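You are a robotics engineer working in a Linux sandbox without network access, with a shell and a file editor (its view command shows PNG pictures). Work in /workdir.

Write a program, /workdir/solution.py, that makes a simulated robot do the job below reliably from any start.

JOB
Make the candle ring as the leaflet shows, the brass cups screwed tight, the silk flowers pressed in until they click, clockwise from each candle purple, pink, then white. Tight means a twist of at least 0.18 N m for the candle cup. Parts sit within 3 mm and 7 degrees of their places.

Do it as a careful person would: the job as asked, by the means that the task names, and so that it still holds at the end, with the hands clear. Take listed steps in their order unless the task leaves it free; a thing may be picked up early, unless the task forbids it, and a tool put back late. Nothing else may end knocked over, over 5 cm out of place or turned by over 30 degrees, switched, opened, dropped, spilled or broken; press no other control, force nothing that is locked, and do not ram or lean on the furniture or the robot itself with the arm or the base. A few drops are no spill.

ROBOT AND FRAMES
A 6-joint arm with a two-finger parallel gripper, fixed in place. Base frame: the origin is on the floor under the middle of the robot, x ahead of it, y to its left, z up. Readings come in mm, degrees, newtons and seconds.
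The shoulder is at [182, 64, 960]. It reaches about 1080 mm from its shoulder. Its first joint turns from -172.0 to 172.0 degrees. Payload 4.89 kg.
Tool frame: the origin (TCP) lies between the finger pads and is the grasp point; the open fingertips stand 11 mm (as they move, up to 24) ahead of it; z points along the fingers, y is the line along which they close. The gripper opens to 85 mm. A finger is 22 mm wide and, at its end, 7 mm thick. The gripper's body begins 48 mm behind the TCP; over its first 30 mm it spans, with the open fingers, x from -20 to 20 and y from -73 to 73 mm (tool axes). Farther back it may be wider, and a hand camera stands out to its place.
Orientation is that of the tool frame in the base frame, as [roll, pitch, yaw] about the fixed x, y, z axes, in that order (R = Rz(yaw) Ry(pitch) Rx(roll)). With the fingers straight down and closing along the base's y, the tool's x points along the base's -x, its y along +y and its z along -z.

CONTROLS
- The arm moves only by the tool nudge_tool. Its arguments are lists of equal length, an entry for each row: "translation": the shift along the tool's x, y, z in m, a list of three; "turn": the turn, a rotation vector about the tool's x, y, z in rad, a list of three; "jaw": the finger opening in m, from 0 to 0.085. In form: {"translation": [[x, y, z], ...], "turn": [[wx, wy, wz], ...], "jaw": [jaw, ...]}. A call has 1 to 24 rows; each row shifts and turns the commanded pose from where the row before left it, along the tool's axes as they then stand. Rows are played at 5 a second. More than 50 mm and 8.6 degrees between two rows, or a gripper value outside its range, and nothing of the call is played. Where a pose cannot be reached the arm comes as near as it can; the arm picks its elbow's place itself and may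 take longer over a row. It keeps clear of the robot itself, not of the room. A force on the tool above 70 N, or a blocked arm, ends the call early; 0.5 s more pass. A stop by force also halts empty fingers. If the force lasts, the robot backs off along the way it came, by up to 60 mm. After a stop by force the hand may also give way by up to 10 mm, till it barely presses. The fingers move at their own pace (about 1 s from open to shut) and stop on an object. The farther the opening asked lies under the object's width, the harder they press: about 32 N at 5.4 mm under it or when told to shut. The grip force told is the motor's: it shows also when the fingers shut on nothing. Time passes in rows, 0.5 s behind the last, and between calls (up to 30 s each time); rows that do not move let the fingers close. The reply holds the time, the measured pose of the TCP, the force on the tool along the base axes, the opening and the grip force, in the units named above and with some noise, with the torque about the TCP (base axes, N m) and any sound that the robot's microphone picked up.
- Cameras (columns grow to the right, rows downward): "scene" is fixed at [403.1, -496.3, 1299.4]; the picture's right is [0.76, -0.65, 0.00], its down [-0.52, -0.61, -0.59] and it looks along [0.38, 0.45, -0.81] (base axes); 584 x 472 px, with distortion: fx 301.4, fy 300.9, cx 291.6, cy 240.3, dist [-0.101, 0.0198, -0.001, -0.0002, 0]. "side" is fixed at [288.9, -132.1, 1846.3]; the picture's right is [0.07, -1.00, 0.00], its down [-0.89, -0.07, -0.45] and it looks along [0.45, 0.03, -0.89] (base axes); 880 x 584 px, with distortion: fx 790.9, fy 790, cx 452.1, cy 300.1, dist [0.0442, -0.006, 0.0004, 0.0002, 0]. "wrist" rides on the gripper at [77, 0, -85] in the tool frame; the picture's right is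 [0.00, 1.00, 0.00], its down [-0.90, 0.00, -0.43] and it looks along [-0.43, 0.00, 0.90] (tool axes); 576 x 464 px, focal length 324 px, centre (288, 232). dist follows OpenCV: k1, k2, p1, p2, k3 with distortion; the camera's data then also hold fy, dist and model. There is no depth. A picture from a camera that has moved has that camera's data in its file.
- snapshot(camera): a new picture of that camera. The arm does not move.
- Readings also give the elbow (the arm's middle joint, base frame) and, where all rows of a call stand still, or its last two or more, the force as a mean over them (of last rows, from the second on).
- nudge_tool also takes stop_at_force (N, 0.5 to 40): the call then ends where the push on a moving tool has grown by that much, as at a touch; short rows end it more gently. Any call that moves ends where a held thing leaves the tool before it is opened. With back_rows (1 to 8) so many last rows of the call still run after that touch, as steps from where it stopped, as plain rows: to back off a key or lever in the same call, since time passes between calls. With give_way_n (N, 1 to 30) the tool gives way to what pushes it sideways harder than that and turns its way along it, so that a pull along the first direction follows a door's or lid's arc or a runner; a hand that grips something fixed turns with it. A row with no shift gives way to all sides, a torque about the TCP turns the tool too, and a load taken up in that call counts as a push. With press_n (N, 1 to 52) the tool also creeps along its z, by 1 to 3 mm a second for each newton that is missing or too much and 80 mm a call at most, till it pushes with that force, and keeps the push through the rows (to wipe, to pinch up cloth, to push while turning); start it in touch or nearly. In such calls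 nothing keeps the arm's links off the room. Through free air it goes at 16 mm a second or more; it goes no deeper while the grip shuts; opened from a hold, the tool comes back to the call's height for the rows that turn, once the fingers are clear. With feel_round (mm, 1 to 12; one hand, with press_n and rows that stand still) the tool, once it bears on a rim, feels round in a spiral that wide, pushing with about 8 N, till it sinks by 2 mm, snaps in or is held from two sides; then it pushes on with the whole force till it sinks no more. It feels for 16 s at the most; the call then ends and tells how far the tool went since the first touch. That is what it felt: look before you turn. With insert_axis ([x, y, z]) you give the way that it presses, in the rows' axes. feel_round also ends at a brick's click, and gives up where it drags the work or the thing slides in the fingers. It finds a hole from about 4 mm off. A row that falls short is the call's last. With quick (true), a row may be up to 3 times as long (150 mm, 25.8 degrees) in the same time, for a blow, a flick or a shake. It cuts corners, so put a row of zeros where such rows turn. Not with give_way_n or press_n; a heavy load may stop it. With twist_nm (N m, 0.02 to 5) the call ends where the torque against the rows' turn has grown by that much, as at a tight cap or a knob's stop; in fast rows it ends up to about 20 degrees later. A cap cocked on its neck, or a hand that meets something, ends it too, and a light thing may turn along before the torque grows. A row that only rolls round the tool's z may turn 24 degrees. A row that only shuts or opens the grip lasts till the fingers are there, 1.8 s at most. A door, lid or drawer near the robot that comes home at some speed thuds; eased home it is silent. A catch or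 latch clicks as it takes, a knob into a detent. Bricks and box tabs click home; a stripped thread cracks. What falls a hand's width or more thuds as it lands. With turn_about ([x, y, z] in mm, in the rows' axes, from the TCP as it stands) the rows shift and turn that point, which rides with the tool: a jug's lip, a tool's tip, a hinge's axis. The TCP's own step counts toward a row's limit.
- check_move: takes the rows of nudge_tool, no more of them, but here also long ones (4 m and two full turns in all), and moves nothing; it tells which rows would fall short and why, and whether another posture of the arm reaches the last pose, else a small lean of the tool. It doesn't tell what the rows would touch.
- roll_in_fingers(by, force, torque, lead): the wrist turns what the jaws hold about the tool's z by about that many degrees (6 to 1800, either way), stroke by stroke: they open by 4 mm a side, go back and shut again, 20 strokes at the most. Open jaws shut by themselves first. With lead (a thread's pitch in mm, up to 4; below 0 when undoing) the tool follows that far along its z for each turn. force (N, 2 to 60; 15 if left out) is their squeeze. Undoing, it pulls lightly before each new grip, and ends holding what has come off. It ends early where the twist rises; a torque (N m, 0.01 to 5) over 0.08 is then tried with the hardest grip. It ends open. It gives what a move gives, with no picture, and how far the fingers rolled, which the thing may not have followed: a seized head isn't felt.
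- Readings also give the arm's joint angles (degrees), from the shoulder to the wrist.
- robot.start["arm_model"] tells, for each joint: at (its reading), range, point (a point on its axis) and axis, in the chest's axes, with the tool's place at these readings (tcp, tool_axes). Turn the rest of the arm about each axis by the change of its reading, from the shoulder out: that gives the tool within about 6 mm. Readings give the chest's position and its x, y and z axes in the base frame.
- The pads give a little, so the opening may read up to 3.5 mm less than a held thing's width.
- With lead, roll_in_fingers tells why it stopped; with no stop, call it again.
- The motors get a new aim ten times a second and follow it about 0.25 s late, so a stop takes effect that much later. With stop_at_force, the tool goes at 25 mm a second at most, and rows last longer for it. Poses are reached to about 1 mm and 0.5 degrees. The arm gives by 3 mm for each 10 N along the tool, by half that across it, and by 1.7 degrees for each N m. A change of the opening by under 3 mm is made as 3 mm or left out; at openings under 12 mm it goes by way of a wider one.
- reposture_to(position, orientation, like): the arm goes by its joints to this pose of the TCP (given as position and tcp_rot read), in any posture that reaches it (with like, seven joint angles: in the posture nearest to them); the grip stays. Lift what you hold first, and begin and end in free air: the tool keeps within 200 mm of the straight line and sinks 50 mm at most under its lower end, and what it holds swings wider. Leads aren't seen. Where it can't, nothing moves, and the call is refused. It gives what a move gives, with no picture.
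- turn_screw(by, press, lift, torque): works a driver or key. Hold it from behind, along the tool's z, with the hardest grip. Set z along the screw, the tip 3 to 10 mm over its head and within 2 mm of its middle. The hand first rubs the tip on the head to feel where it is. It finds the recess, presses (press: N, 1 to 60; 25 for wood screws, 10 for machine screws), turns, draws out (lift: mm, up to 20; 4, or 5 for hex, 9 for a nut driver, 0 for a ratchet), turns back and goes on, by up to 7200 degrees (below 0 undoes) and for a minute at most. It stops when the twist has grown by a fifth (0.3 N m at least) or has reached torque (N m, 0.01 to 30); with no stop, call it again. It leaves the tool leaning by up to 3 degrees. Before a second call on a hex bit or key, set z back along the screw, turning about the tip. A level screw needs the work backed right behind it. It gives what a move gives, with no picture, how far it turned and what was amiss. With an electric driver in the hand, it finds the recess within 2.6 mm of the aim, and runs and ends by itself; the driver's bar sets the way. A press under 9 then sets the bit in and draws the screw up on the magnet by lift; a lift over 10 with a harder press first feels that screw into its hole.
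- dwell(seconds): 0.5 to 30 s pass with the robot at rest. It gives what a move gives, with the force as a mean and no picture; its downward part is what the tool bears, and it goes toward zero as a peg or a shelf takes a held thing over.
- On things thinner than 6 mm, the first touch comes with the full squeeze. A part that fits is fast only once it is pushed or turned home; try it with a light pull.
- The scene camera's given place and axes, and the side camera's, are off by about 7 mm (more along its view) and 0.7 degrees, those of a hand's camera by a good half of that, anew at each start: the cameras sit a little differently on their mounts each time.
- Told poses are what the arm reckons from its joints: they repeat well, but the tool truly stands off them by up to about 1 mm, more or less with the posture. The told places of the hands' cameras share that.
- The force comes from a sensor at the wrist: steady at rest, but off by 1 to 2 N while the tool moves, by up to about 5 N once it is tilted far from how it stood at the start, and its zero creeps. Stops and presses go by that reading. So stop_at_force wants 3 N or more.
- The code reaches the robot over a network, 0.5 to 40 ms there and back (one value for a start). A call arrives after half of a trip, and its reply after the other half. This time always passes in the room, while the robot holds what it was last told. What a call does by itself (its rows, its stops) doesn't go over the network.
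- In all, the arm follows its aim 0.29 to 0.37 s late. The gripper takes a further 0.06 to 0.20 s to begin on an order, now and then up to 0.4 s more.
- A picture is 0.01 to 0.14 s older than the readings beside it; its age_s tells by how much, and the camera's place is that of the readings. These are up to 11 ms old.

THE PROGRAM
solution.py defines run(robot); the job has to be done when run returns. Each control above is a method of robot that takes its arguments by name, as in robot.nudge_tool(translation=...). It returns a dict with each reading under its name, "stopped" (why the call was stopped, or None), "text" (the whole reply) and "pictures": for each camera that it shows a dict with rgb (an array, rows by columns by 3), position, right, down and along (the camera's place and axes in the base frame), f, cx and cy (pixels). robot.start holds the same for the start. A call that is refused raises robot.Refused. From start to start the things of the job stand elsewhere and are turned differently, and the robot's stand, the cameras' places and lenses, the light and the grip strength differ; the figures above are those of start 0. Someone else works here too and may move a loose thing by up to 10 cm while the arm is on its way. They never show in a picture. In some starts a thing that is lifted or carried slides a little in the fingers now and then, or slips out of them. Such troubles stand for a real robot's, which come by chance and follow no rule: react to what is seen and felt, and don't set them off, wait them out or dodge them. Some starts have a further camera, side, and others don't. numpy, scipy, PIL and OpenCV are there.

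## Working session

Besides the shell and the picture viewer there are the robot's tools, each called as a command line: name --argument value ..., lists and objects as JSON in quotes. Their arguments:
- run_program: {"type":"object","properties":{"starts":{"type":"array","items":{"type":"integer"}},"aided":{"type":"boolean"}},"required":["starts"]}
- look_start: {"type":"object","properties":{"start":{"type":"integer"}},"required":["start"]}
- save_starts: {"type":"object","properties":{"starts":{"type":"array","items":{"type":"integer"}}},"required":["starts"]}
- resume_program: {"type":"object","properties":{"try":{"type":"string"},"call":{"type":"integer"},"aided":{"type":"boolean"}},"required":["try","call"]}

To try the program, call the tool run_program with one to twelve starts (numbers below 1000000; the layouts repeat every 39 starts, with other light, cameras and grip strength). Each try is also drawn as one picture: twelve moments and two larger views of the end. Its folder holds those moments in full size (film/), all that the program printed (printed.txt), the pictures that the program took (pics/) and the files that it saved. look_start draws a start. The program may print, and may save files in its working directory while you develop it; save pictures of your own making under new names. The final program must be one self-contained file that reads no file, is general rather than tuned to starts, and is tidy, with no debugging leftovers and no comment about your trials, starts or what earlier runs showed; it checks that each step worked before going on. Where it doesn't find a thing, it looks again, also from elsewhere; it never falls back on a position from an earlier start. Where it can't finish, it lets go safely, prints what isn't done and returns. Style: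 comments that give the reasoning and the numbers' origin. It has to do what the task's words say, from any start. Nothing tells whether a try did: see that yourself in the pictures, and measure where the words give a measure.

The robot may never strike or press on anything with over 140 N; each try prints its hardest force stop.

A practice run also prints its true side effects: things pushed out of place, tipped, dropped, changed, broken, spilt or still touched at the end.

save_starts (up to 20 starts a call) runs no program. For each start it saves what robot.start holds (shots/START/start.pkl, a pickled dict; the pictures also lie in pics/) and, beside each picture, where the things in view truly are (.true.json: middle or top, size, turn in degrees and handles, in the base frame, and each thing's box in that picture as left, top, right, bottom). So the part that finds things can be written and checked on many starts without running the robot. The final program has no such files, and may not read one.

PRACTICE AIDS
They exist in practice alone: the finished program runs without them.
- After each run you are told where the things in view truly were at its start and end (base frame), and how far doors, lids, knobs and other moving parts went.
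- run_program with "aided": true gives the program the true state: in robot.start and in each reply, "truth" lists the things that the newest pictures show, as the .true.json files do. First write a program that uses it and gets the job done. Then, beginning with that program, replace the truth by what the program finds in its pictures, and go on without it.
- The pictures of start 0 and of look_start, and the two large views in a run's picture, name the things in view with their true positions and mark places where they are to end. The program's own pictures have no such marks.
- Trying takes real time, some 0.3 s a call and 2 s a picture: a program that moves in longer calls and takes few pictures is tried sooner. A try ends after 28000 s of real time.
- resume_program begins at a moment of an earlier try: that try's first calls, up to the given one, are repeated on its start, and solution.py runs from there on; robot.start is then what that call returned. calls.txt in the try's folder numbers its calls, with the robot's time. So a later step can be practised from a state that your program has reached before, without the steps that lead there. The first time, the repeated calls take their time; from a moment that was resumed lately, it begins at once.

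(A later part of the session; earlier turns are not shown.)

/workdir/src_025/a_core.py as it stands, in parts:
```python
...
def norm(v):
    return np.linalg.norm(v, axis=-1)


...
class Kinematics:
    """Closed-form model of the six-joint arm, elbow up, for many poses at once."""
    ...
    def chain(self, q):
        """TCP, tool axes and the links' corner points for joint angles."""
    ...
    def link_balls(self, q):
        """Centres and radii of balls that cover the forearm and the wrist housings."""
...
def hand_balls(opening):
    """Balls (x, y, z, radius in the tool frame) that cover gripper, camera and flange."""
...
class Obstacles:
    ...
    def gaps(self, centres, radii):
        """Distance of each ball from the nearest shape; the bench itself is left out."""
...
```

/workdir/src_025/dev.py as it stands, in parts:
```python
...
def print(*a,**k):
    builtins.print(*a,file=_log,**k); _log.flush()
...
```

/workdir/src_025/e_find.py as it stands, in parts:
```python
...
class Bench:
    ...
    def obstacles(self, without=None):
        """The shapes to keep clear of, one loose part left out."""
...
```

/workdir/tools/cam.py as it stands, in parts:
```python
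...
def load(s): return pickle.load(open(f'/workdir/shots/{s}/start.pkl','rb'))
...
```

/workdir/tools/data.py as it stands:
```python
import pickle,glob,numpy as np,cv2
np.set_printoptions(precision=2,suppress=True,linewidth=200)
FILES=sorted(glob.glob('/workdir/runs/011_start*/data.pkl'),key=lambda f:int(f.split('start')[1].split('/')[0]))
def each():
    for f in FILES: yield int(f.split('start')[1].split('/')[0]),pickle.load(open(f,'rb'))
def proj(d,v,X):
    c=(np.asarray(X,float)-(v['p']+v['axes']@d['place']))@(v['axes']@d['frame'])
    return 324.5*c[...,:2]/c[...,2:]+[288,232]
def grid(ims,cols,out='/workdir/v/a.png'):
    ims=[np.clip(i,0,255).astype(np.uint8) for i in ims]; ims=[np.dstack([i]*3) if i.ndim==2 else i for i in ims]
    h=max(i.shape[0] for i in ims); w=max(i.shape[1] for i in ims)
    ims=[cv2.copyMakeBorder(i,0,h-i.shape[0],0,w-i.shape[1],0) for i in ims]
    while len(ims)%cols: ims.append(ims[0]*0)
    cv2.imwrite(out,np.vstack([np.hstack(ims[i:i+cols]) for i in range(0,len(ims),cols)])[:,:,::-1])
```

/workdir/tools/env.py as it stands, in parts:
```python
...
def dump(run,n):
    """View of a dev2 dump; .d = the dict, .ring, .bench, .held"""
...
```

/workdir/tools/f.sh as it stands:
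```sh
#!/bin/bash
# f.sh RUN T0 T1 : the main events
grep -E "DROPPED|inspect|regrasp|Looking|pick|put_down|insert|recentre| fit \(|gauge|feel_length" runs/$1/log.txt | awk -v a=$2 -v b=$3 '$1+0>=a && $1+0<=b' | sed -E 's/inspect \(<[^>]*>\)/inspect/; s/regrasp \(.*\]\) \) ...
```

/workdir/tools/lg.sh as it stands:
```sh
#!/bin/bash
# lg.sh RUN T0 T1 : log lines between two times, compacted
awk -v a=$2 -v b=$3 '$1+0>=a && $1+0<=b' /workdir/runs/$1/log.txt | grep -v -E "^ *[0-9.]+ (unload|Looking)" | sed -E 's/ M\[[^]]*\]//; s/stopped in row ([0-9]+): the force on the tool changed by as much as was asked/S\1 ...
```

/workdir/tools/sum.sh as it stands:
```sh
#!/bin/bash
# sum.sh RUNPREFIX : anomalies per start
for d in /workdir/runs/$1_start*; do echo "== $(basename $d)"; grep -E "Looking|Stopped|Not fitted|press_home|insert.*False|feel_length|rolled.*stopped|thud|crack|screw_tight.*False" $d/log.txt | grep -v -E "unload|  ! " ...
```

```bash
cd /workdir && tools/sum.sh 024 | cut -c1-900; grep -h "pick (<purple" runs/024*/log.txt | grep -v "w52>" | cut -c1-200; grep -h "pick (<pink" runs/024*/log.txt | grep -v "w52>" | cut -c1-200
```

```text
== 024_start1014
 136.2 ['heard: thud, thud']; 266.6 a move was cut short: forced drop.; 678.7 ['heard: thud']; 681.5 a move was cut short: forced drop.;
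== 024_start1015
 239.3 a move was cut short: forced drop.; 329.4 the pink is not where it was.; 422.4 the pink is not where it was.; 516.5 the pink is not where it was.; 612.9 the pink is not where it was.; 707.8 the pink is not where it was.; 800.3 the pink is not where it was.; 895.5 the pink is not where it was.; 989.3 the pink is not where it was.;1081.6 the pink is not where it was.;1083.6 Stopped: a step failed 10 times.;1084.5 Not fitted: pink at place 10, purple at place 1, purple at place 5, purple at place 9, white at place 3;
== 024_start1016
 90.9 ['heard: thud']; 94.3 a move was cut short: forced drop.; 372.5 a move was cut short: forced drop.; 636.3 feel_length () ;
== 024_start1017

== 024_start1018
 149.2 a move was cut short: forced drop.; 189.3 the pink is not where it was.; 346.0 ['heard: thud']; 349.5 a move was cut short: forced drop.; 457.8 a move was cut short: forced drop.; 572.8 a move was cut short: forced drop.; 826.0 ['heard: thud']; 829.5 a move was cut short: forced drop.;1201.2 the purple could not be turned for its place.;1554.6 the purple could not be turned for its place.;1637.9 the held thing left the tool.;1988.2 the purple could not be turned for its place.;2344.9 the purple could not be turned for its place.;2697.1 the purple could not be turned for its place.;3044.5 the purple is not in the fingers as meant.;3386.8 the purple could not be turned for its place.;3713.7 the purple could not be turned for its place.;3715.3 Stopped: a step failed 10 times.;3716.3 Not fitted: purple at place 9, white at place 3, white at place 7, white at place 11, candle at place 
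== 024_start1019
 235.7 a move was cut short: forced drop.; 344.6 a move was cut short: forced drop.; 380.9 no room to take the purple.; 433.7 no room to take the purple.; 485.3 no room to take the purple.; 539.9 no room to take the purple.; 592.5 no room to take the purple.; 648.1 no room to take the purple.; 701.0 no room to take the purple.; 758.4 no room to take the purple.; 810.7 no room to take the purple.; 831.2 Stopped: a step failed 10 times.; 832.3 Not fitted: purple at place 5, purple at place 9, white at place 3, white at place 7, white at place 11;
== 024_start1020
 239.3 ['heard: thud']; 243.8 a move was cut short: forced drop.; 355.9 ['heard: thud']; 359.5 a move was cut short: forced drop.; 540.1 a move was cut short: forced drop.; 579.8 no room to take the purple.; 633.0 no room to take the purple.; 685.6 no room to take the purple.; 737.0 no room to take the purple.;1102.6 the purple could not be turned for its place.;1169.2 no room to take the purple.;1250.8 no room to take the purple.;1330.1 no room to take the purple.;1410.1 no room to take the purple.;1428.4 Stopped: a step failed 10 times.;1429.3 Not fitted: purple at place 9, white at place 3, white at place 7, white at place 11, candle at place 0;
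== 024_start1024
 98.1 ['heard: thud']; 101.8 a move was cut short: forced drop.; 203.4 a move was cut short: forced drop.; 461.4 a move was cut short: forced drop.; 604.0 no room to take the purple.; 653.9 no room to take the purple.; 704.2 no room to take the purple.; 756.1 no room to take the purple.; 808.4 no room to take the purple.; 860.1 no room to take the purple.; 909.5 no room to take the purple.; 960.2 no room to take the purple.;1011.7 no room to take the purple.;1061.0 no room to take the purple.;1076.2 Stopped: a step failed 10 times.;1077.4 Not fitted: purple at place 9, white at place 3, white at place 7, white at place 11, candle at place 0;
== 024_start1045
 306.6 ['heard: thud']; 310.2 a move was cut short: forced drop.; 745.1 the arm did not get to its pose.; 804.1 a move was cut short: forced drop.; 944.1 insert (7 0) -> False ; 949.0 the white is not in the fingers as meant.;1319.7 a move was cut short: forced drop.;1434.2 feel_length () ;
== 024_start1046
 229.2 feel_length () ; 286.8 ['heard: thud']; 290.4 a move was cut short: forced drop.; 405.2 feel_length () ; 541.5 the fingers did not close on the purple.; 622.2 the fingers did not close on the purple.; 813.7 a move was cut short: forced drop.;1179.8 the purple could not be turned for its place.;1511.2 the purple could not be turned for its place.;1834.6 the purple could not be turned for its place.;2108.3 the held thing left the tool.;2434.8 the purple could not be turned for its place.;2764.2 the purple could not be turned for its place.;2889.9 the fingers did not close on the purple.;2891.6 Stopped: a step failed 10 times.;2892.8 Not fitted: purple at place 9, white at place 3, white at place 7, white at place 11, candle at place 0;
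== 024_start1047
 191.0 ['heard: thud']; 194.4 a move was cut short: forced drop.; 376.2 insert (1 0) -> False ; 393.9 feel_length () ; 397.6 no room to set the purple down.; 568.6 ['heard: thud']; 572.0 a move was cut short: forced drop.; 699.6 the purple is not where it was.;1085.8 the purple could not be turned for its place.;1271.7 the purple is not in the fingers as meant.;1422.6 the purple is not in the fingers as meant.;1778.2 the purple could not be turned for its place.;2116.3 the purple could not be turned for its place.;2462.5 the purple could not be turned for its place.;2802.1 the purple could not be turned for its place.;3127.5 the purple could not be turned for its place.;3129.1 Stopped: a step failed 10 times.;3130.1 Not fitted: purple at place 9, white at place 3, white at place 7, white at place 11, candle at place 0;
== 024_start1048
 100.4 a move was cut short: forced drop.; 456.0 a move was cut short: forced drop.;
 709.0 pick (<purple [713.3 -89.6 781.5] t158.8 y-116> <G sl150 w13>) -> None w12.0 held <purple [7.  0.1 9.8] t30.2 y-180> 
 963.0 pick (<purple [ 611.5 -536.6  779.5] t174.7 y-167> <G sl150 w13>) -> None w12.5 held <purple [6.3 0.1 8.7] t30.5 y-180> 
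1075.9 pick (<purple [ 602.2 -537.8  779. ] t173.0 y-0> <G sl-150 w13>) -> None w12.0 held <purple [-5.2 -0.2  9.2] t30.2 y1> 
1125.8 pick (<purple [ 595.7 -545.9  779.7] t173.3 y28> <G sl150 w13>) -> None w12.0 held <purple [ 5.4 -0.   8.4] t30.1 y180> 
1186.7 pick (<purple [ 608.5 -537.   779.4] t173.3 y-142> <G sl144 w13>) -> None w12.5 held <purple [ 6.9  0.  10. ] t36.3 y-180> 
1321.5 pick (<purple [ 599.6 -539.6  779.1] t174.0 y-0> <G sl150 w13>) -> None w12.0 held <purple [ 6.6 -0.1  8.9] t29.8 y179> 
1376.3 pick (<purple [ 595.7 -543.8  779.8] t175.0 y38> <G sl-150 w13>) -> None w12.0 held <purple [-6.  -0.2  8.7] t29.8 y1> 
1430.4 pick (<purple [ 607.4 -537.5  779.5] t174.7 y-140> <G sl144 w13>) -> None w12.5 held <purple [7.4 0.  9.8] t35.9 y-180> 
1486.9 pick (<purple [ 595.4 -544.3  779.5] t175.5 y27> <G sl144 w13>) -> None w12.0 held <purple [7.  0.1 9.7] t36.7 y-180> 
1539.7 pick (<purple [ 596.4 -543.8  779.4] t175.0 y29> <G sl-150 w13>) -> None w12.0 held <purple [-5.8  0.2  9. ] t30.3 y-1> 
1636.6 pick (<purple [ 608.  -536.8  779.8] t173.9 y-151> <G sl132 w13>) -> None w12.0 held <purple [ 8.8  0.1 11.2] t47.9 y-180> 
1713.5 pick (<purple [ 609.8 -531.1  779. ] t173.3 y-136> <G sl-150 w13>) -> None w12.5 held <purple [-5.9  0.1  9.1] t30.1 y-0> 
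1766.0 pick (<purple [ 594.9 -542.5  779.9] t173.6 y28> <G sl150 w13>) -> None w12.5 held <purple [ 6.1 -0.1  9.2] t29.9 y180> 
1822.5 pick (<purple [ 607.3 -540.   779.5] t174.0 y-180> <G sl150 w13>) -> None w12.5 held <purple [5.5 0.3 9.2] t30.1 y-179> 
1876.5 pick (<purple [ 606.6 -537.   779.9] t174.4 y-135> <G sl-150 w13>) -> None w12.5 held <purple [-6.3 -0.1  9.1] t30.3 y0> 
1929.0 pick (<purple [ 595.  -542.3  779.4] t173.7 y18> <G sl-150 w13>) -> None w12.0 held <purple [-6.1  0.1  9.2] t29.8 y-0> 
1973.2 pick (<purple [ 597.4 -543.9  779.4] t174.1 y44> <G sl144 w13>) -> None w12.0 held <purple [ 7.3  0.  10.2] t35.9 y-180> 
2060.5 pick (<purple [ 608.2 -536.8  779.8] t173.6 y-141> <G sl-144 w13>) -> None w12.5 held <purple [-7.  -0.1  9.3] t35.7 y0> 
2115.1 pick (<purple [ 596.8 -544.1  781.9] t176.3 y40> <G sl144 w13>) -> None w12.0 held <purple [ 7.8 -0.1  9.9] t35.8 y180> 
2171.2 pick (<purple [ 606.7 -538.   779.3] t175.4 y-134> <G sl-150 w13>) -> None w12.5 held <purple [-5.5 -0.   9.2] t30.5 y0> 
2225.9 pick (<purple [ 594.3 -543.6  779.4] t173.1 y22> <G sl-150 w13>) -> None w12.5 held <purple [-6.2 -0.1  9.3] t30.1 y0> 
2279.4 pick (<purple [ 593.9 -543.5  779.7] t174.3 y25> <G sl-150 w13>) -> None w12.0 held <purple [-6.2  0.1  9.7] t30.2 y-0> 
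2329.9 pick (<purple [ 597.1 -543.1  781.8] t177.5 y32> <G sl150 w13>) -> None w12.0 held <purple [ 6.2 -0.   9.4] t30.4 y180> 
2419.5 pick (<purple [ 605.1 -537.4  781.8] t177.5 y-134> <G sl-150 w13>) -> None w12.5 held <purple [-6.1  0.2  8.3] t29.5 y-1> 
2473.1 pick (<purple [ 594.4 -542.2  779.3] t172.0 y7> <G sl-150 w13>) -> None w12.0 held <purple [-5.8 -0.   9. ] t29.7 y0> 
2577.4 pick (<purple [ 601.  -540.9  779.3] t171.8 y14> <G sl150 w13>) -> None w12.5 held <purple [6.9 0.1 8.9] t30.1 y-180> 
2687.1 pick (<purple [ 608.1 -537.3  781.5] t180.0 y176> <G sl-150 w13>) -> None w12.0 held <purple [-5.9 -0.1  9.2] t29.9 y0> 
2770.4 pick (<purple [ 604.  -540.1  781.8] t177.5 y-174> <G sl150 w13>) -> None w12.5 held <purple [ 5.8 -0.1  9. ] t30.0 y180> 
2815.8 pick (<purple [ 607.2 -538.5  779.3] t174.5 y-137> <G sl-150 w13>) -> None w12.0 held <purple [-5.6  0.   9.2] t29.7 y-0> 
2873.6 pick (<purple [ 595.2 -541.9  779.5] t172.4 y9> <G sl-150 w13>) -> None w12.0 held <purple [-5.5 -0.   9.7] t29.9 y0> 
2925.0 pick (<purple [ 598.  -543.4  781.8] t177.5 y40> <G sl144 w13>) -> None w12.0 held <purple [ 7.1  0.1 10. ] t36.2 y-180> 
2979.8 pick (<purple [ 608.8 -536.6  779.7] t174.0 y-142> <G sl144 w13>) -> None w12.5 held <purple [6.6 0.2 9.7] t36.2 y-179> 
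3033.9 pick (<purple [ 595.8 -542.6  781.9] t176.3 y32> <G sl-150 w13>) -> None w11.5 held <purple [-6.2  0.   9.7] t29.8 y-0> 
3128.9 pick (<purple [723.9 -63.8 779.6] t173.5 y170> <G sl150 w13>) -> None w12.5 held <purple [6.  0.  8.7] t30.2 y-180> 
3184.0 pick (<purple [ 597.9 -543.8  781.8] t177.5 y30> <G sl-150 w13>) -> None w12.0 held <purple [-6.4 -0.1  8.9] t29.9 y0> 
3235.1 pick (<purple [ 606.4 -537.2  779.3] t172.9 y-137> <G sl150 w13>) -> None w12.5 held <purple [ 5.8 -0.1  9.6] t29.8 y180> 
3288.6 pick (<purple [ 593.6 -543.6  779.7] t173.3 y25> <G sl138 w13>) -> None w12.0 held <purple [ 7.7 -0.  10.6] t42.1 y180> 
3333.2 pick (<purple [ 596.8 -543.2  782. ] t175.0 y20> <G sl144 w13>) -> None w12.5 held <purple [7.1 0.  9.9] t36.0 y-180> 
3377.0 pick (<purple [ 597.1 -543.   779.9] t174.4 y45> <G sl138 w13>) -> None w12.0 held <purple [ 8.1 -0.1 10.3] t42.0 y180> 
3449.5 pick (<purple [ 595.5 -544.1  779.8] t171.9 y37> <G sl150 w13>) -> None w12.0 held <purple [ 5.8 -0.   9. ] t30.3 y180> 
3541.4 pick (<purple [ 599.8 -541.3  779.7] t174.7 y17> <G sl150 w13>) -> None w12.0 held <purple [ 6.3 -0.   9.4] t29.8 y180> 
3588.8 pick (<purple [ 597.  -542.8  782. ] t175.0 y30> <G sl-150 w13>) -> None w12.0 held <purple [-5.6 -0.1  8.9] t30.0 y0> 
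3642.4 pick (<purple [ 603.  -539.5  781.8] t177.5 y-138> <G sl150 w13>) -> None w12.5 held <purple [6.4 0.1 8.9] t29.8 y-180> 
3698.9 pick (<purple [ 597.1 -543.2  781.8] t177.5 y44> <G sl-150 w13>) -> None w12.5 held <purple [-5.5  0.1  8.4] t29.9 y-0> 
 535.3 pick (<purple [788.3  82.2 779.4] t173.3 y-27> <G sl-144 w13>) -> None w11.9 held <purple [-7.1 -0.  10.1] t36.2 y0> 
 828.2 pick (<purple [782.9  90.  782.4] t173.8 y-19> <G sl144 w13>) -> None w11.9 held <purple [ 6.8 -0.1  9.5] t36.2 y180> 
 882.7 pick (<purple [783.  163.7 780. ] t173.6 y-148> <G sl144 w13>) -> None w12.5 held <purple [7.  0.2 9.4] t36.0 y-179> 
 933.9 pick (<purple [781.7 166.3 779.7] t173.2 y-127> <G sl144 w13>) -> None w12.5 held <purple [ 7.4 -0.   9.5] t35.7 y180> 
 988.2 pick (<purple [781.8 166.9 779.9] t174.0 y-119> <G sl144 w13>) -> None w12.5 held <purple [6.9 0.1 9.1] t36.1 y-180> 
1039.0 pick (<purple [781.  167.3 780. ] t174.1 y-126> <G sl144 w13>) -> None w11.9 held <purple [7.2 0.1 9.1] t36.3 y-180> 
1092.2 pick (<purple [779.7 167.4 779.3] t174.0 y-98> <G sl144 w13>) -> None w11.9 held <purple [ 7.  -0.   9.9] t36.1 y180> 
 478.6 pick (<purple [684.8 -90.2 780.8] t150.0 y42> <G sl150 w13>) -> None w12.4 held <purple [6.6 0.1 8.7] t30.1 y-180> 
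 541.5  ! pick (<purple [ 588.1 -564.6  781.9] t175.0 y-72> <G sl-144 w13>) the fingers did not close on the purple
 622.2  ! pick (<purple [ 585.6 -562.9  782. ] t173.8 y-80> <G sl-144 w13>) the fingers did not close on the purple
 696.9 pick (<purple [ 585.  -562.3  782. ] t173.8 y-89> <G sl150 w13>) -> None w12.0 held <purple [ 6.  -0.   8.8] t30.0 y180> 
 751.7 pick (<purple [ 602.2 -568.2  781.8] t176.3 y-153> <G sl150 w13>) -> None w12.0 held <purple [ 5.8 -0.1  9. ] t30.3 y180> 
 807.6 pick (<purple [ 600.3 -569.6  781.8] t176.3 y172> <G sl150 w13>) -> None w12.4 held <purple [ 6.1 -0.   8.5] t29.6 y180> 
 891.1 pick (<purple [ 591.6 -572.6  779.7] t172.8 y146> <G sl144 w13>) -> None w12.0 held <purple [ 6.5  0.  10.4] t36.1 y-180> 
 943.9 pick (<purple [ 589.7 -573.4  779.6] t172.9 y50> <G sl150 w13>) -> None w12.4 held <purple [ 5.9 -0.   9. ] t30.1 y180> 
 998.0 pick (<purple [ 589.4 -567.5  781.9] t175.0 y-17> <G sl150 w13>) -> None w12.0 held <purple [ 5.7 -0.2  9.3] t30.3 y179> 
1052.9 pick (<purple [ 590.8 -569.7  781.8] t176.3 y-2> <G sl150 w13>) -> None w12.0 held <purple [5.7 0.1 9.3] t29.7 y-180> 
1113.0 pick (<purple [ 589.7 -569.6  781.9] t175.0 y-7> <G sl-150 w13>) -> None w12.0 held <purple [-5.6 -0.1  9.1] t30.0 y0> 
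1169.6 pick (<purple [ 589.3 -570.3  779.2] t173.0 y1> <G sl150 w13>) -> None w12.0 held <purple [6.1 0.1 8.9] t30.1 y-180> 
1242.9 pick (<purple [ 588.9 -569.9  781.9] t175.0 y27> <G sl150 w13>) -> None w12.0 held <purple [6.4 0.1 9.2] t30.0 y-179> 
1297.6 pick (<purple [ 590.6 -567.9  781.9] t175.0 y-21> <G sl150 w13>) -> None w12.0 held <purple [ 5.5 -0.2  9.1] t29.9 y179> 
1349.4 pick (<purple [ 589.1 -570.   781.9] t175.0 y3> <G sl150 w13>) -> None w12.4 held <purple [ 6.1 -0.1  9.1] t29.9 y180> 
1397.5 pick (<purple [ 588.7 -570.1  779. ] t172.3 y-8> <G sl150 w13>) -> None w12.4 held <purple [ 5.8 -0.1  9.3] t30.2 y180> 
1450.5 pick (<purple [ 586.5 -570.7  779.6] t173.2 y5> <G sl150 w13>) -> None w12.4 held <purple [ 6.4 -0.1  8.4] t29.7 y180> 
1501.2 pick (<purple [ 586.4 -569.5  779.1] t173.1 y-7> <G sl150 w13>) -> None w12.0 held <purple [6.6 0.1 9.4] t30.3 y-179> 
1579.5 pick (<purple [ 589.4 -569.1  781.9] t175.0 y-15> <G sl150 w13>) -> None w12.4 held <purple [ 5.7 -0.1  9. ] t30.4 y180> 
1629.7 pick (<purple [ 588.5 -570.2  781.8] t176.3 y19> <G sl150 w13>) -> None w12.4 held <purple [ 6.1 -0.1  8.6] t30.1 y180> 
1679.9 pick (<purple [ 589.2 -569.1  781.9] t175.0 y-12> <G sl150 w13>) -> None w12.0 held <purple [6.  0.1 9.3] t29.7 y-180> 
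1732.6 pick (<purple [ 589.4 -569.5  781.9] t175.0 y-7> <G sl150 w13>) -> None w12.0 held <purple [6.4 0.1 9. ] t29.8 y-180> 
1779.0 pick (<purple [ 589.9 -569.6  781.7] t177.5 y-6> <G sl150 w13>) -> None w12.0 held <purple [6.1 0.2 9.3] t30.1 y-179> 
1824.8 pick (<purple [ 589.8 -570.3  781.9] t175.0 y2> <G sl150 w13>) -> None w12.0 held <purple [5.9 0.1 8.7] t30.0 y-179> 
1902.3 pick (<purple [ 591.3 -569.1  781.7] t177.5 y34> <G sl150 w13>) -> None w12.0 held <purple [6.3 0.1 9.1] t29.9 y-180> 
1952.7 pick (<purple [ 590.7 -568.8  781.9] t175.0 y-8> <G sl150 w13>) -> None w12.4 held <purple [5.7 0.1 8.9] t30.1 y-180> 
2001.9 pick (<purple [ 588.9 -569.8  781.9] t175.0 y-4> <G sl150 w13>) -> None w12.4 held <purple [ 6.2 -0.   8.9] t30.0 y180> 
2052.8 pick (<purple [ 588.9 -569.5  781.9] t175.0 y-15> <G sl150 w13>) -> None w12.0 held <purple [ 6.1 -0.1  9.5] t30.1 y180> 
2106.7 pick (<purple [ 589.8 -568.7  781.9] t175.0 y-10> <G sl150 w13>) -> None w12.0 held <purple [ 5.6 -0.2  9.3] t30.1 y179> 
2173.0 pick (<purple [ 591.9 -566.9  781.9] t175.0 y-13> <G sl150 w13>) -> None w12.0 held <purple [ 5.7 -0.2  9.1] t29.9 y179> 
2222.3 pick (<purple [ 591.3 -569.7  781.8] t176.3 y-8> <G sl150 w13>) -> None w12.4 held <purple [6.  0.  9.2] t30.0 y-180> 
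2271.4 pick (<purple [ 591.5 -568.6  781.7] t177.5 y-27> <G sl150 w13>) -> None w12.0 held <purple [5.5 0.1 9.6] t29.9 y-179> 
2324.6 pick (<purple [ 590.  -571.4  781.9] t175.0 y28> <G sl150 w13>) -> None w12.4 held <purple [ 5.9 -0.1  8.6] t30.4 y180> 
2370.8 pick (<purple [ 587.9 -570.   781.9] t175.0 y1> <G sl150 w13>) -> None w12.0 held <purple [ 5.8 -0.   9.2] t30.0 y180> 
2424.5 pick (<purple [ 590.7 -569.   781.9] t175.0 y-21> <G sl150 w13>) -> None w12.0 held <purple [ 5.6 -0.   9.9] t30.0 y180> 
2506.2 pick (<purple [ 594.4 -570.3  781.8] t176.3 y-15> <G sl150 w13>) -> None w12.0 held <purple [ 5.7 -0.   9. ] t30.2 y180> 
2555.4 pick (<purple [ 593.  -570.7  781.4] t180.0 y-24> <G sl150 w13>) -> None w12.0 held <purple [ 6.1 -0.   9. ] t30.1 y180> 
2602.8 pick (<purple [ 589.  -569.5  782.1] t172.5 y5> <G sl150 w13>) -> None w12.4 held <purple [ 6.1 -0.1  8.8] t29.9 y180> 
2655.3 pick (<purple [ 590.  -570.3  781.7] t177.5 y-3> <G sl150 w13>) -> None w12.0 held <purple [5.5 0.2 9.4] t29.9 y-179> 
2701.5 pick (<purple [ 592.1 -573.3  779.7] t173.0 y8> <G sl150 w13>) -> None w12.4 held <purple [6.8 0.1 9.8] t30.1 y-180> 
2754.5 pick (<purple [ 589.2 -568.4  781.9] t175.0 y-10> <G sl150 w13>) -> None w12.0 held <purple [ 5.9 -0.   9.6] t29.5 y180> 
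2834.8 pick (<purple [ 591.8 -568.1  781.9] t175.0 y-0> <G sl150 w13>) -> None w12.0 held <purple [ 5.9 -0.1  9.3] t29.9 y180> 
2889.9  ! pick (<purple [ 589.6 -570.   781.9] t175.0 y-2> <G sl150 w13>) the fingers did not close on the purple
 652.9 pick (<purple [577.1  11.9 781.9] t158.8 y168> <G sl-150 w13>) -> None w12.5 held <purple [-5.6  0.   8.9] t29.7 y-0> 
 699.6  ! pick (<purple [ 718.6 -361.6  782.4] t175.0 y-44> <G sl-144 w13>) the purple is not where it was
 804.0 pick (<purple [ 718.  -361.5  778.7] t170.2 y-44> <G sl-144 w13>) -> None w12.5 held <purple [-6.9  0.  10.4] t36.2 y-0> 
 865.0 pick (<purple [ 723.3 -360.5  780. ] t174.3 y-93> <G sl150 w13>) -> None w12.5 held <purple [ 6.8 -0.   9.7] t30.3 y180> 
 919.6 pick (<purple [ 725.  -362.4  782.3] t176.3 y-124> <G sl150 w13>) -> None w12.5 held <purple [5.9 0.2 8.8] t29.9 y-179> 
 968.5 pick (<purple [ 720.5 -363.3  782.2] t177.5 y-119> <G sl150 w13>) -> None w12.2 held <purple [6.2 0.  9.3] t30.0 y-180> 
1021.4 pick (<purple [ 722.9 -366.   779.6] t172.8 y-116> <G sl150 w13>) -> None w12.5 held <purple [6.4 0.  9.6] t30.0 y-180> 
1076.6 pick (<purple [ 725.6 -361.8  782.3] t176.3 y-123> <G sl150 w13>) -> None w12.2 held <purple [5.5 0.2 9.5] t29.8 y-179> 
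1159.9 pick (<purple [ 722.4 -362.9  779.7] t174.8 y-111> <G sl150 w13>) -> None w12.5 held <purple [6.5 0.  8.8] t29.9 y-180> 
1212.6 pick (<purple [ 727.7 -361.8  779.6] t171.1 y-145> <G sl150 w13>) -> None w12.5 held <purple [ 6.1 -0.1  8.4] t30.0 y179> 
1266.6 pick (<purple [ 726.2 -363.5  782.4] t175.0 y-149> <G sl150 w13>) -> None w12.5 held <purple [6.1 0.  9. ] t30.2 y-180> 
1416.1 pick (<purple [ 724.3 -363.7  779.5] t173.9 y-99> <G sl150 w13>) -> None w12.5 held <purple [ 6.6 -0.   9.3] t30.1 y180> 
1507.5 pick (<purple [ 721.7 -364.8  779.3] t173.2 y-4> <G sl-150 w13>) -> None w12.2 held <purple [-6.6 -0.2  9.4] t30.4 y1> 
1563.9 pick (<purple [ 721.6 -360.6  779.5] t172.3 y-89> <G sl150 w13>) -> None w12.2 held <purple [ 5.4 -0.   8.6] t30.2 y180> 
1611.2 pick (<purple [ 726.2 -363.3  780.1] t173.7 y-138> <G sl150 w13>) -> None w12.5 held <purple [6.2 0.1 9.1] t29.9 y-180> 
1664.0 pick (<purple [ 726.7 -364.2  782.3] t176.3 y-162> <G sl150 w13>) -> None w12.2 held <purple [6.1 0.1 9.6] t29.6 y-180> 
1713.7 pick (<purple [ 725.9 -363.8  779.4] t172.8 y-146> <G sl150 w13>) -> None w12.2 held <purple [6.  0.1 9.1] t30.1 y-180> 
1767.9 pick (<purple [ 726.2 -361.8  780.2] t173.9 y-141> <G sl150 w13>) -> None w12.5 held <purple [6.6 0.1 9.6] t29.7 y-180> 
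1853.6 pick (<purple [ 727.9 -363.5  779.6] t175.2 y-130> <G sl150 w13>) -> None w12.2 held <purple [6.2 0.  9.2] t30.2 y-180> 
1902.8 pick (<purple [ 725.8 -364.3  780.2] t173.8 y-167> <G sl150 w13>) -> None w12.5 held <purple [6.1 0.  9.2] t30.3 y-180> 
1955.7 pick (<purple [ 726.6 -363.7  782.4] t175.0 y-150> <G sl150 w13>) -> None w12.2 held <purple [ 5.3 -0.   9.3] t30.1 y180> 
2008.0 pick (<purple [ 724.7 -364.5  779.4] t173.7 y-152> <G sl150 w13>) -> None w12.5 held <purple [6.4 0.  9. ] t29.7 y-180> 
2058.2 pick (<purple [ 725.6 -362.1  782.2] t177.5 y-140> <G sl150 w13>) -> None w12.5 held <purple [ 6.5 -0.   8.9] t30.0 y180> 
2106.8 pick (<purple [ 724.4 -364.8  779.9] t174.8 y-163> <G sl150 w13>) -> None w12.5 held <purple [ 6. -0.  9.] t29.7 y180> 
2193.9 pick (<purple [ 727.9 -362.3  779.3] t172.5 y-138> <G sl150 w13>) -> None w12.5 held <purple [5.8 0.  9. ] t30.2 y-180> 
2245.5 pick (<purple [ 725.4 -331.2  782.3] t176.3 y-119> <G sl150 w13>) -> None w12.2 held <purple [ 6.3 -0.1  9. ] t29.9 y180> 
2297.3 pick (<purple [ 725.7 -332.4  780.2] t175.0 y-127> <G sl150 w13>) -> None w12.5 held <purple [5.7 0.1 9.1] t30.2 y-180> 
2346.4 pick (<purple [ 724.8 -330.8  782.4] t175.0 y-120> <G sl150 w13>) -> None w12.5 held <purple [6.2 0.  9.1] t30.0 y-180> 
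2400.1 pick (<purple [ 722.1 -334.3  782.3] t176.3 y-121> <G sl150 w13>) -> None w12.5 held <purple [ 5.9 -0.1  9.1] t29.9 y180> 
2452.6 pick (<purple [ 723.3 -334.   779.9] t174.7 y-138> <G sl150 w13>) -> None w12.5 held <purple [6.  0.  8.7] t29.7 y-180> 
2535.4 pick (<purple [ 723.6 -330.9  779.9] t174.0 y-90> <G sl144 w13>) -> None w12.2 held <purple [7.  0.1 9.6] t35.9 y-180> 
2589.2 pick (<purple [ 725.1 -362.   782.3] t176.3 y-126> <G sl150 w13>) -> None w12.5 held <purple [5.  0.1 9. ] t30.1 y-180> 
2639.3 pick (<purple [ 723.8 -362.7  782.4] t175.0 y-116> <G sl150 w13>) -> None w12.5 held <purple [5.8 0.1 8.8] t30.2 y-179> 
2687.9 pick (<purple [ 722.7 -363.3  782.2] t177.5 y-89> <G sl150 w13>) -> None w12.5 held <purple [6.1 0.  9.2] t30.1 y-180> 
2742.2 pick (<purple [ 725.8 -363.8  779.5] t174.2 y-149> <G sl150 w13>) -> None w12.5 held <purple [ 5.3 -0.2  8.9] t29.5 y179> 
2792.7 pick (<purple [ 725.1 -362.2  782.4] t175.0 y-118> <G sl150 w13>) -> None w12.5 held <purple [ 6.1 -0.2  9.2] t30.2 y179> 
2876.2 pick (<purple [ 724.7 -363.3  779.5] t174.6 y-125> <G sl150 w13>) -> None w12.5 held <purple [ 6.8 -0.1  9.1] t30.3 y180> 
2927.2 pick (<purple [ 726.2 -365.3  782.2] t177.5 y-154> <G sl150 w13>) -> None w12.5 held <purple [7.  0.  8.6] t30.1 y-180> 
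2977.9 pick (<purple [ 724.6 -362.9  781.9] t180.0 y-134> <G sl150 w13>) -> None w12.2 held <purple [7.1 0.1 9.2] t29.8 y-180> 
3024.9 pick (<purple [ 724.5 -362.7  782.3] t176.3 y-129> <G sl150 w13>) -> None w12.2 held <purple [5.9 0.  9.2] t29.8 y-180> 
3073.0 pick (<purple [ 727.  -364.   779.8] t173.7 y-169> <G sl150 w13>) -> None w12.5 held <purple [5.9 0.  9.3] t29.9 y-180> 
3117.8 pick (<purple [ 727.4 -363.2  782.4] t175.0 y-130> <G sl150 w13>) -> None w12.2 held <purple [5.9 0.  9.1] t30.0 y-180> 
 260.9 pick (<pink [747.7 -60.1 801.3] t170.0 y-19> <G sl150 w13>) -> None w12.0 held <pink [ 7.4 -0.1  6.9] t29.7 y180> 
 239.5 pick (<pink [ 486.6 -258.2  789.5] t130.5 y-10> <G sl126 w13>) -> None w12.0 held <pink [11.2  0.  11.4] t54.0 y-180> 
 282.6 pick (<pink [ 694.1 -291.5  799.8] t156.8 y-45> <G sl150 w13>) -> None w12.5 held <pink [6.6 0.2 7.8] t29.8 y-179> 
 325.4 pick (<pink [ 708.  -420.2  801.6] t172.0 y-85> <G sl126 w13>) -> None w12.5 held <pink [11.6 -0.2 11.7] t53.8 y180> 
```

```bash
cd /workdir && tools/lg.sh 024_start1046 520 542 200 | tail -8; tools/f.sh 024_start1020 540 800 | cut -c1-140; tools/f.sh 024_start1020 1100 1260 | cut -c1-140;  tools/lg.sh 024_start1047 360 398 200 | tail -14;  tools/lg.sh 024_start1045 725 746 200 | tail -6
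```

```text
 528.0 recentre (<purple [ 588.1 -564.6 781.9] t175.0 y-72> (V63)) -> ([0.66] <purple [ 592.4 -565.6 781.9] t175.0 y-72>) 
 541.5 ! pick (<purple [ 588.1 -564.6 781.9] t175.0 y-72> <G sl-144 w13>) the fingers did not close on the purple
 541.5 ! fit_part (purple 9) the fingers did not close on the purple
 540.1 Looking again: a move was cut short: forced drop.
 579.8 fit (V72 V73)) -> ([0.71 0.72] <purple [783.3 91. 780.4] t173.4 y-27>) 
 579.8 ! regrasp no room to take the purple
 579.8 Looking again: no room to take the purple.
 633.0 fit (V81 V82)) -> ([0.72 0.74] <purple [783.1 91.5 779.8] t172.1 y-26>) 
 633.0 ! regrasp no room to take the purple
 633.0 Looking again: no room to take the purple.
 685.6 fit (V90 V91)) -> ([0.67 0.67] <purple [783. 89.7 782.3] t175.0 y-16>) 
 685.6 ! regrasp no room to take the purple
 685.6 Looking again: no room to take the purple.
 737.0 fit (V99 V100)) -> ([0.71 0.75] <purple [783.3 91.2 780.3] t174.2 y-33>) 
 737.0 ! regrasp no room to take the purple
 737.0 Looking again: no room to take the purple.
 789.5 fit (V108 V109)) -> ([0.65 0.69] <purple [782.9 90. 782.4] t173.8 y-19>) 
 789.5 regrasp -> (<G sl144 w13> <purple [770.7 176.5 781.2] t150.0 y-60>) [16.8s]
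1102.6 put -> <purple [771. 176. 781.6] t150.3 y-59> 
1102.6 Looking again: the purple could not be turned for its place.
1169.2 fit (V140 V141)) -> ([0.74 0.73] <purple [780.2 168. 779.7] t173.7 y-100>) 
1169.2 ! regrasp no room to take the purple
1169.2 Looking again: no room to take the purple.
1250.8 fit (V156 V157)) -> ([0.74 0.73] <purple [780.8 167.7 780. ] t172.8 y-116>) 
1250.8 ! regrasp no room to take the purple
1250.8 Looking again: no room to take the purple.
 370.8 touch ([ -0. -0. -11.8] 26 1.00) -> True [701. -52.9 799.6] F[-1.0, -1.0, 3.9] w53.2 ['S12'] 
 374.6 touch ([ -0. -0. -15.4] 38 1.00) -> False [700.6 -52.8 796.5] F[-11.3, 0.2, 33.1] w53.2 [] 
 376.2 SHORT from q [ -5.3 43. 87.2 118. 121.8 103.4] to q [ -5.4 39.9 87. 115.3 121.6 103.2] wanted (array([ -5.3, 39. , 86.1, 113. , 121.8, 103.5]), np.True_) [700.6 -52.8 842.5] rows 5 [700.5 -53.8
 376.2 insert (1 0) -> False 
 379.9 track (V46 <purple [607.6 4.8 930.1] t58.0 y-169>) -> True [602.5 -0. ] -0.01 
 379.9 gauge () -> 7.02 V46 held [ 7.3 6.4 37.3] ax [-31.6 -8.2 -47.1] 
 388.4 hover (<purple [ 722.5 -365. 739.9] t0.0 y0> 30 ) -> <S 40.6 [ 723.1 -379.8 775.5] z[ 0.1 0.5 -0.8]> 
 393.1 touch ([ -0. -0. -48.] 3 2.00) -> True [ 723.1 -379.8 768.5] F[1.6, 1.6, 1.8] w46.7 ['S21'] 
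 393.9 feel_length () 
 397.6 track (V47 <purple [609.3 -2.4 929.7] t64.2 y96>) -> True [602.8 -0.3] -0.10 
 397.6 gauge () -> 12.46 V47 held [ 8.5 16.3 28. ] ax [-29.1 -19.7 -45.3] 
 397.6 ! hover (<purple [702.2 -58. 763.9] t0.0 y0> 46.00 ) no room to set the purple down
 397.6 ! insert (1 0) no room to set the purple down
 397.6 ! fit_part (purple 1) no room to set the purple down
 741.1 reply [ 760.6 -219.8 775.4] F[0.1, -3.7, -5.3] w67.2 ['the forearm leant on something, up to 79 N', 'hardest press of base, trunk or arm so far: 40 N', 'stops so far: 1', 'stopped in row 2: the
 742.2 SHORT from q [ -12.8 56.2 85.6 157.9 142.6 -109.6] to q [ -12.9 56.1 85.8 159.4 142.7 -110.6] wanted (array([ -13. , 56.6, 85.9, 158.4, 142.6, -109.9]), np.True_) [ 757.5 -220.8 768.5] rows 2 [
 744.0 reply [ 767.1 -220.1 786.6] F[0.9, -3.5, -5.5] w67.2 ['the forearm leant on something, up to 80 N', 'hardest press of base, trunk or arm so far: 47 N', 'stops so far: 2', 'stopped in row 2: the
 745.1 reply [ 761.3 -220.9 777.8] F[0.6, -3.5, -5.0] w67.2 ['the forearm leant on something, up to 43 N', 'hardest press of base, trunk or arm so far: 47 N', 'stops so far: 3', 'stopped in row 2: the
 745.1 ! pick (<white [ 756.7 -270. 776.4] t108.2 y89> <G sl54 w52>) the arm did not get to its pose
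 745.1 ! fit_part (white 7) the arm did not get to its pose
```

```bash
cd /workdir && tools/lg.sh 024_start1045 715 746 700 | tail -12; grep -l "leant" runs/*/log.txt; grep -n -i -E "side|lean|ram|hard" runs/024_start1045/printed.txt | head; ls runs/024_start1045 | grep -v pkl
```

```text
 718.3 touch ([ -0. -0. -48.] 3 2.00) -> True [ 756.9 -280.3 768.7] F[0.6, 1.5, 2.1] w12.8 ['S15'] 
 722.1 put_down (<white [ 757. -283.1 740.6] t58.0 y90>) -> <white [ 756.8 -282.7 744.3] t58.2 y90> 
 730.3 fit (white [ 756.96 -246.2 766.92] (V73 V74)) -> ([0.63 0.62] <white [ 756.7 -270. 776.4] t108.2 y89>) 
 730.3 inspect (<white [ 756.8 -282.7 744.3] t58.2 y90>) -> <white [ 756.7 -270. 776.4] t108.2 y89> V74 
 736.9 recentre (<white [ 756.7 -270. 776.4] t108.2 y89> (V75)) -> ([0.63] <white [ 756.5 -268.8 776.4] t108.2 y89>) 
 741.1 reply [ 760.6 -219.8 775.4] F[0.1, -3.7, -5.3] w67.2 ['the forearm leant on something, up to 79 N', 'hardest press of base, trunk or arm so far: 40 N', 'stops so far: 1', 'stopped in row 2: the arm was blocked (forearm on something outside)']
 742.2 SHORT from q [ -12.8 56.2 85.6 157.9 142.6 -109.6] to q [ -12.9 56.1 85.8 159.4 142.7 -110.6] wanted (array([ -13. , 56.6, 85.9, 158.4, 142.6, -109.9]), np.True_) [ 757.5 -220.8 768.5] rows 2 [ 762.5 -220.4 778.5] F[0.4, -2.8, -5.8] w67.2 ['the forearm leant on something, up to 58 N', 'hardest press of base, trunk or arm so far: 40 N', 'stops so far: 1'] clock: 742.2 | position: [762.5, -220.4, 778.5] | tcp_rot: [-178.6, -54.7, -91.7] | ft_force: [0.4, -2.8, -5.8] | moment: [-0.41, 0.03, -0.07] | width: 67.2 | grip_force: 0.0 | joint angles: [-12.9, 56.1, 0.0, 85.8, 159.4, 142.7, -110.6] | elbow: [406.1, -71.8, 1197.1] | joints allow a turn about the tool's z of: [280.0, -60.0] | the 
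 744.0 reply [ 767.1 -220.1 786.6] F[0.9, -3.5, -5.5] w67.2 ['the forearm leant on something, up to 80 N', 'hardest press of base, trunk or arm so far: 47 N', 'stops so far: 2', 'stopped in row 2: the arm was blocked (forearm on something outside)']
 745.1 reply [ 761.3 -220.9 777.8] F[0.6, -3.5, -5.0] w67.2 ['the forearm leant on something, up to 43 N', 'hardest press of base, trunk or arm so far: 47 N', 'stops so far: 3', 'stopped in row 2: the arm was blocked (forearm on something outside)']
 745.1 ! pick (<white [ 756.7 -270. 776.4] t108.2 y89> <G sl54 w52>) the arm did not get to its pose
 745.1 ! fit_part (white 7) the arm did not get to its pose
runs/024_start1045/log.txt
calls.txt
film
film.png
log.txt
pics
printed.txt
solution.py
```

```bash
cd /workdir && cat > /tmp/a.py <<'E'
exec(open('/workdir/tools/env.py').read())
import types,glob
st=pickle.load(open('shots/6/start.pkl','rb'))
K=Kinematics(st); print(K.base)
q=np.array([-12.8,56.2,85.6,157.9,142.6,-109.6])
p,ax,ch=K.chain(q); print(p,ax,np.array(ch))
c,r=K.link_balls(q); print(c)
hb=hand_balls(67); H=p+hb[:,:3]@ax.T
d=norm(H[:,None]-c[None,:7])-hb[:,3:]-r[:7]; i=np.unravel_index(d.argmin(),d.shape); print(d.min(),hb[i[0]],i[1])
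v=dump('024_start1045',max(int(f[-7:-4]) for f in glob.glob('runs/024_start1045/v*.pkl') if abs(pickle.load(open(f,'rb'))['p']-[775,-190,800]).max()<60)); print(v.n,v.p,v.bench.holders,v.ring.centre,[(x.kind,x.foot) for x in v.bench.parts])
print(v.bench.obstacles().gaps(c,r), c[:,2]-r-740)
E
python /tmp/a.py
```

```text
[ 60.    0.  960.2]
[ 761.33 -219.03  775.05] [[-0.01 -1.   -0.01]
 [-0.58  0.02 -0.81]
 [ 0.81 -0.01 -0.58]] [[ 404.4   -78.25 1196.63]
 [ 640.8  -131.95  888.57]
 [ 670.5    -1.21  888.57]
 [ 764.18  -22.49  916.3 ]]
[[ 475.32  -94.36 1104.21]
 [ 522.6  -105.1  1042.6 ]
 [ 558.06 -113.16  996.39]
 [ 593.52 -121.21  950.18]
 [ 617.16 -126.58  919.38]
 [ 634.86 -158.1   888.57]
 [ 643.77 -118.88  888.57]
 [ 652.68  -79.66  888.57]
 [ 661.59  -40.43  888.57]
 [ 670.5    -1.21  888.57]
 [ 647.08    4.11  881.64]
 [ 703.29   -8.66  898.28]
 [ 736.07  -16.11  907.98]
 [ 764.18  -22.49  916.3 ]]
32.12345720771383 [   0.    0. -140.   42.] 6
144 [ 758.9 -218.4  808. ] [(array([ 552.96, -306.  ,    0.  ]), 0.0, array([106.  , 107.25]), np.float64(758.898129424769)), (array([637.96, 309.  ,   0.  ]), 90.0, array([112.25,  33.5 ]), np.float64(770.898129424769))] [605.46  -2.25 738.9 ] [('cup', array([590.36, 197.13, 752.9 ])), ('cup', array([716.46, 405.16, 752.9 ])), ('collar', array([573.96, 506.75, 738.9 ])), ('candle', array([640.46, 230.75, 746.9 ])), ('candle', array([640.46, 390.75, 746.9 ])), ('candle', array([642.46, 312.75, 746.9 ])), ('collar', array([548.96, 321.75, 738.9 ])), ('collar', array([462.46, 207.75, 738.9 ])), ('cup', array([709.03, 246.63, 752.9 ])), ('white', array([ 756.08, -284.47,  741.84]))]
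[239.59 171.53 117.63  68.28  37.48  14.52   9.36  14.98  27.2   48.53  46.65  50.24  60.1   64.89] [314.21 252.6  206.39 160.18 129.38  98.57  98.57  98.57  98.57  98.57  91.64 108.28 117.98 126.3 ]
```

```bash
cd /workdir && grep -n -E " (73[6-9]|74[0-5])\.[0-9]" runs/024_start1045/calls.txt | cut -c1-160 | head -14; head -3 runs/024_start1045/calls.txt | cut -c1-200; cat runs/024_start1045/printed.txt | cut -c1-200; cat src/x4.py; ls shots/31/pics 2>/dev/null
```

```text
398:398 736.9 s nudge_tool
399:399 736.9 s snapshot
400:400 738.1 s nudge_tool
401:401 740.2 s nudge_tool
402:402 741.1 s nudge_tool
403:403 742.2 s nudge_tool
404:404 744.0 s nudge_tool
405:405 745.1 s nudge_tool
1 2.9 s nudge_tool
2 3.0 s snapshot
3 6.3 s nudge_tool
Looking again: a move was cut short: forced drop.
Looking again: the arm did not get to its pose.
Looking again: a move was cut short: forced drop.
Looking again: the white is not in the fingers as meant.
Looking again: a move was cut short: forced drop.
The candle test is over

def run(robot):
    job=Job(robot); job.set_up(); arm,ring=job.arm,job.ring; shut=tip_reach(0)
    for place in (0.5,1.5,6.25):
        yaw=ring.yaw-30*place; axes=tool_axes(wrap(yaw+90,180))   # thin side radial
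        out=[]
        for r in (52,58,62,66,70,74,80,90,115,140,150,156,160,164,168,172,178):
            if place>2 and 95<r<135: continue
            p=ring.centre+r*heading(yaw)
            arm.travel(p+(shut+50)*UP,axes,Obstacles(ring.centre[2]),0.0) if not out else arm.line(p+(shut+32)*UP,axes)
            arm.settle(p+(shut+30)*UP,axes)
            arm.touch(-34*UP,3,1.5); out.append((r,round(arm.p[2]-shut-ring.centre[2],1))); arm.line(np.r_[arm.p[:2],ring.centre[2]+shut+32])
        builtins.print(place,out); arm.shift(60*UP)
000_scene.json
000_scene.png
000_scene.true.json
000_side.json
000_side.png
000_side.true.json
000_wrist.json
000_wrist.png
000_wrist.true.json
```

```bash
cd /workdir && cat > solution.py <<'E'
import numpy as np, cv2
def run(robot):
    print(robot.start['text'])
    for c in ('scene','side'):
        try:
            r=robot.snapshot(camera=c); p=r['pictures'][c]; cv2.imwrite('my_%s.png'%c,p['rgb'][...,::-1])
        except Exception as e: print(e)
E
```

```text
(no output)
```

resume_program --try "024_start1045" --call 402 --aided true

```text
start 1045: the program ran to its end; ended at 741 s after 2 calls; force stops 0; side effects: cr rose0 is still touched; picture: runs/026_start1045/film.png
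truly, at the start (base frame, mm): moss ring middle [610.0, -2.0, 761.0], turned -89.0 degrees; leaf collar middle [465.0, 207.0, 746.0], turned -94.0 degrees; dinner candle middle [643.0, 390.0, 811.0], turned -90.0 degrees; leaf collar middle [553.0, 321.0, 746.0], turned 20.0 degrees; dinner candle middle [643.0, 310.0, 811.0], turned -90.0 degrees; leaf collar middle [577.0, 507.0, 746.0], turned -53.0 degrees; dinner candle middle [643.0, 230.0, 811.0], turned -90.0 degrees; candle cup middle [709.0, 264.0, 754.0], turned -71.0 degrees; candle cup middle [730.0, 422.0, 754.0], turned -115.0 degrees; candle cup middle [574.0, 195.0, 754.0], turned 4.0 degrees; silk chrysanthemum middle [472.0, -222.0, 767.0], turned -90.0 degrees; silk chrysanthemum middle [554.0, -304.0, 767.0], turned -90.0 degrees; silk chrysanthemum middle [437.0, -501.0, 761.0], turned 167.0 degrees; silk rose middle [430.0, -310.0, 771.0], turned -175.0 degrees; silk rose middle [570.0, -481.0, 771.0], turned 3.0 degrees; silk rose middle [636.0, -224.0, 777.0], turned -90.0 degrees
truly, at the end (base frame, mm): moss ring middle [609.0, -3.0, 761.0], turned -89.0 degrees; leaf collar middle [465.0, 207.0, 746.0], turned -94.0 degrees; dinner candle middle [643.0, 390.0, 811.0], turned -90.0 degrees; leaf collar middle [553.0, 321.0, 746.0], turned 20.0 degrees; dinner candle middle [643.0, 310.0, 811.0], turned -90.0 degrees; leaf collar middle [577.0, 507.0, 746.0], turned -53.0 degrees; dinner candle middle [643.0, 230.0, 811.0], turned -90.0 degrees; candle cup middle [709.0, 264.0, 754.0], turned -71.0 degrees; candle cup middle [730.0, 422.0, 754.0], turned -115.0 degrees; candle cup middle [574.0, 195.0, 754.0], turned 4.0 degrees; silk chrysanthemum middle [508.0, -63.0, 785.0],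 turned 53.0 degrees; silk chrysanthemum middle [606.0, 112.0, 785.0], turned -80.0 degrees; silk rose middle [663.0, 98.0, 795.0], turned 85.0 degrees; silk rose middle [494.0, -5.0, 795.0], turned -44.0 degrees; silk carnation middle [856.0, -386.0, 769.0], turned 26.0 degrees; silk carnation middle [758.0, -237.0, 765.0], turned 170.0 degrees
clock: 741.1
position: [760.3, -219.7, 775.4]
tcp_rot: [-179.5, -54.3, -91.5]
ft_force: [0.1, -3.7, -5.3]
moment: [-0.28, -0.02, -0.02]
width: 67.2
grip_force: 0.1
joint angles: [-12.8, 56.2, 0.0, 85.6, 157.9, 142.6, -109.6]
elbow: [405.9, -72.0, 1196.9]
joints allow a turn about the tool's z of: [280.0, -60.0]
the forearm leant on something, up to 79 N
chest position: [-0.6, 0.0, 960.1]
chest axes: [[1.0, -0.0003, 0.0005], [0.0003, 1.0, -0.0001], [-0.0005, 0.0001, 1.0]]
hardest press of base, trunk or arm so far: 40 N
stops so far: 1
stopped in row 2: the arm was blocked (forearm on something outside); the commanded pose is now the measured one
```

```bash
cd /workdir; ls runs/026_start1045 runs/026_start1045/pics; git status 2>/dev/null | head -2; diff <(cat src/c_plan.py) src_025/c_plan.py
```

```text
runs/026_start1045:
calls.txt
film
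film.png
my_scene.png
my_side.png
pics
printed.txt
solution.py

runs/026_start1045/pics:
453_scene.json
453_scene.png
454_side.json
454_side.png
12,15c12,15
<     "pink": STEM + [("stem", [(17, 3), (26, 3.5)]),
<                     ("pink", [(28, 11), (36, 20), (44, 26), (52, 21), (61, 10)])],
<     "purple": STEM + [("stem", [(17, 6), (25, 8.5)]),
<                       ("purple", [(25, 7), (29, 21), (33, 24), (38, 18), (40, 10)])],
---
>     "pink": STEM + [("stem", [(17, 3), (28, 5)]),
>                     ("pink", [(28, 8), (35, 20), (44, 25.5), (52, 21), (61, 10)])],
>     "purple": STEM + [("stem", [(17, 5), (25, 8)]),
>                       ("purple", [(25, 11), (29, 21), (33, 24), (38, 17), (42, 8)])],
36c36
< REST_TILTS = {"cup": (90, 180), "candle": (90,), "pink": (62, 130, 165), "purple": (54, 172),
---
> REST_TILTS = {"cup": (90, 180), "candle": (90,), "pink": (60, 110, 158), "purple": (54, 150),
```

```bash
cd /workdir && python - <<'E'
import cv2,numpy as np
a=cv2.imread('runs/026_start1045/my_scene.png'); b=cv2.imread('runs/026_start1045/my_side.png'); print(a.shape,b.shape)
a=cv2.resize(a,None,fx=1.8,fy=1.8,interpolation=cv2.INTER_CUBIC); b=cv2.resize(b,(int(b.shape[1]*a.shape[0]/b.shape[0]),a.shape[0]),interpolation=cv2.INTER_CUBIC)
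cv2.imwrite('v/a.png',np.hstack([a,b]))
E
```

```text
(472, 584, 3) (584, 880, 3)
```

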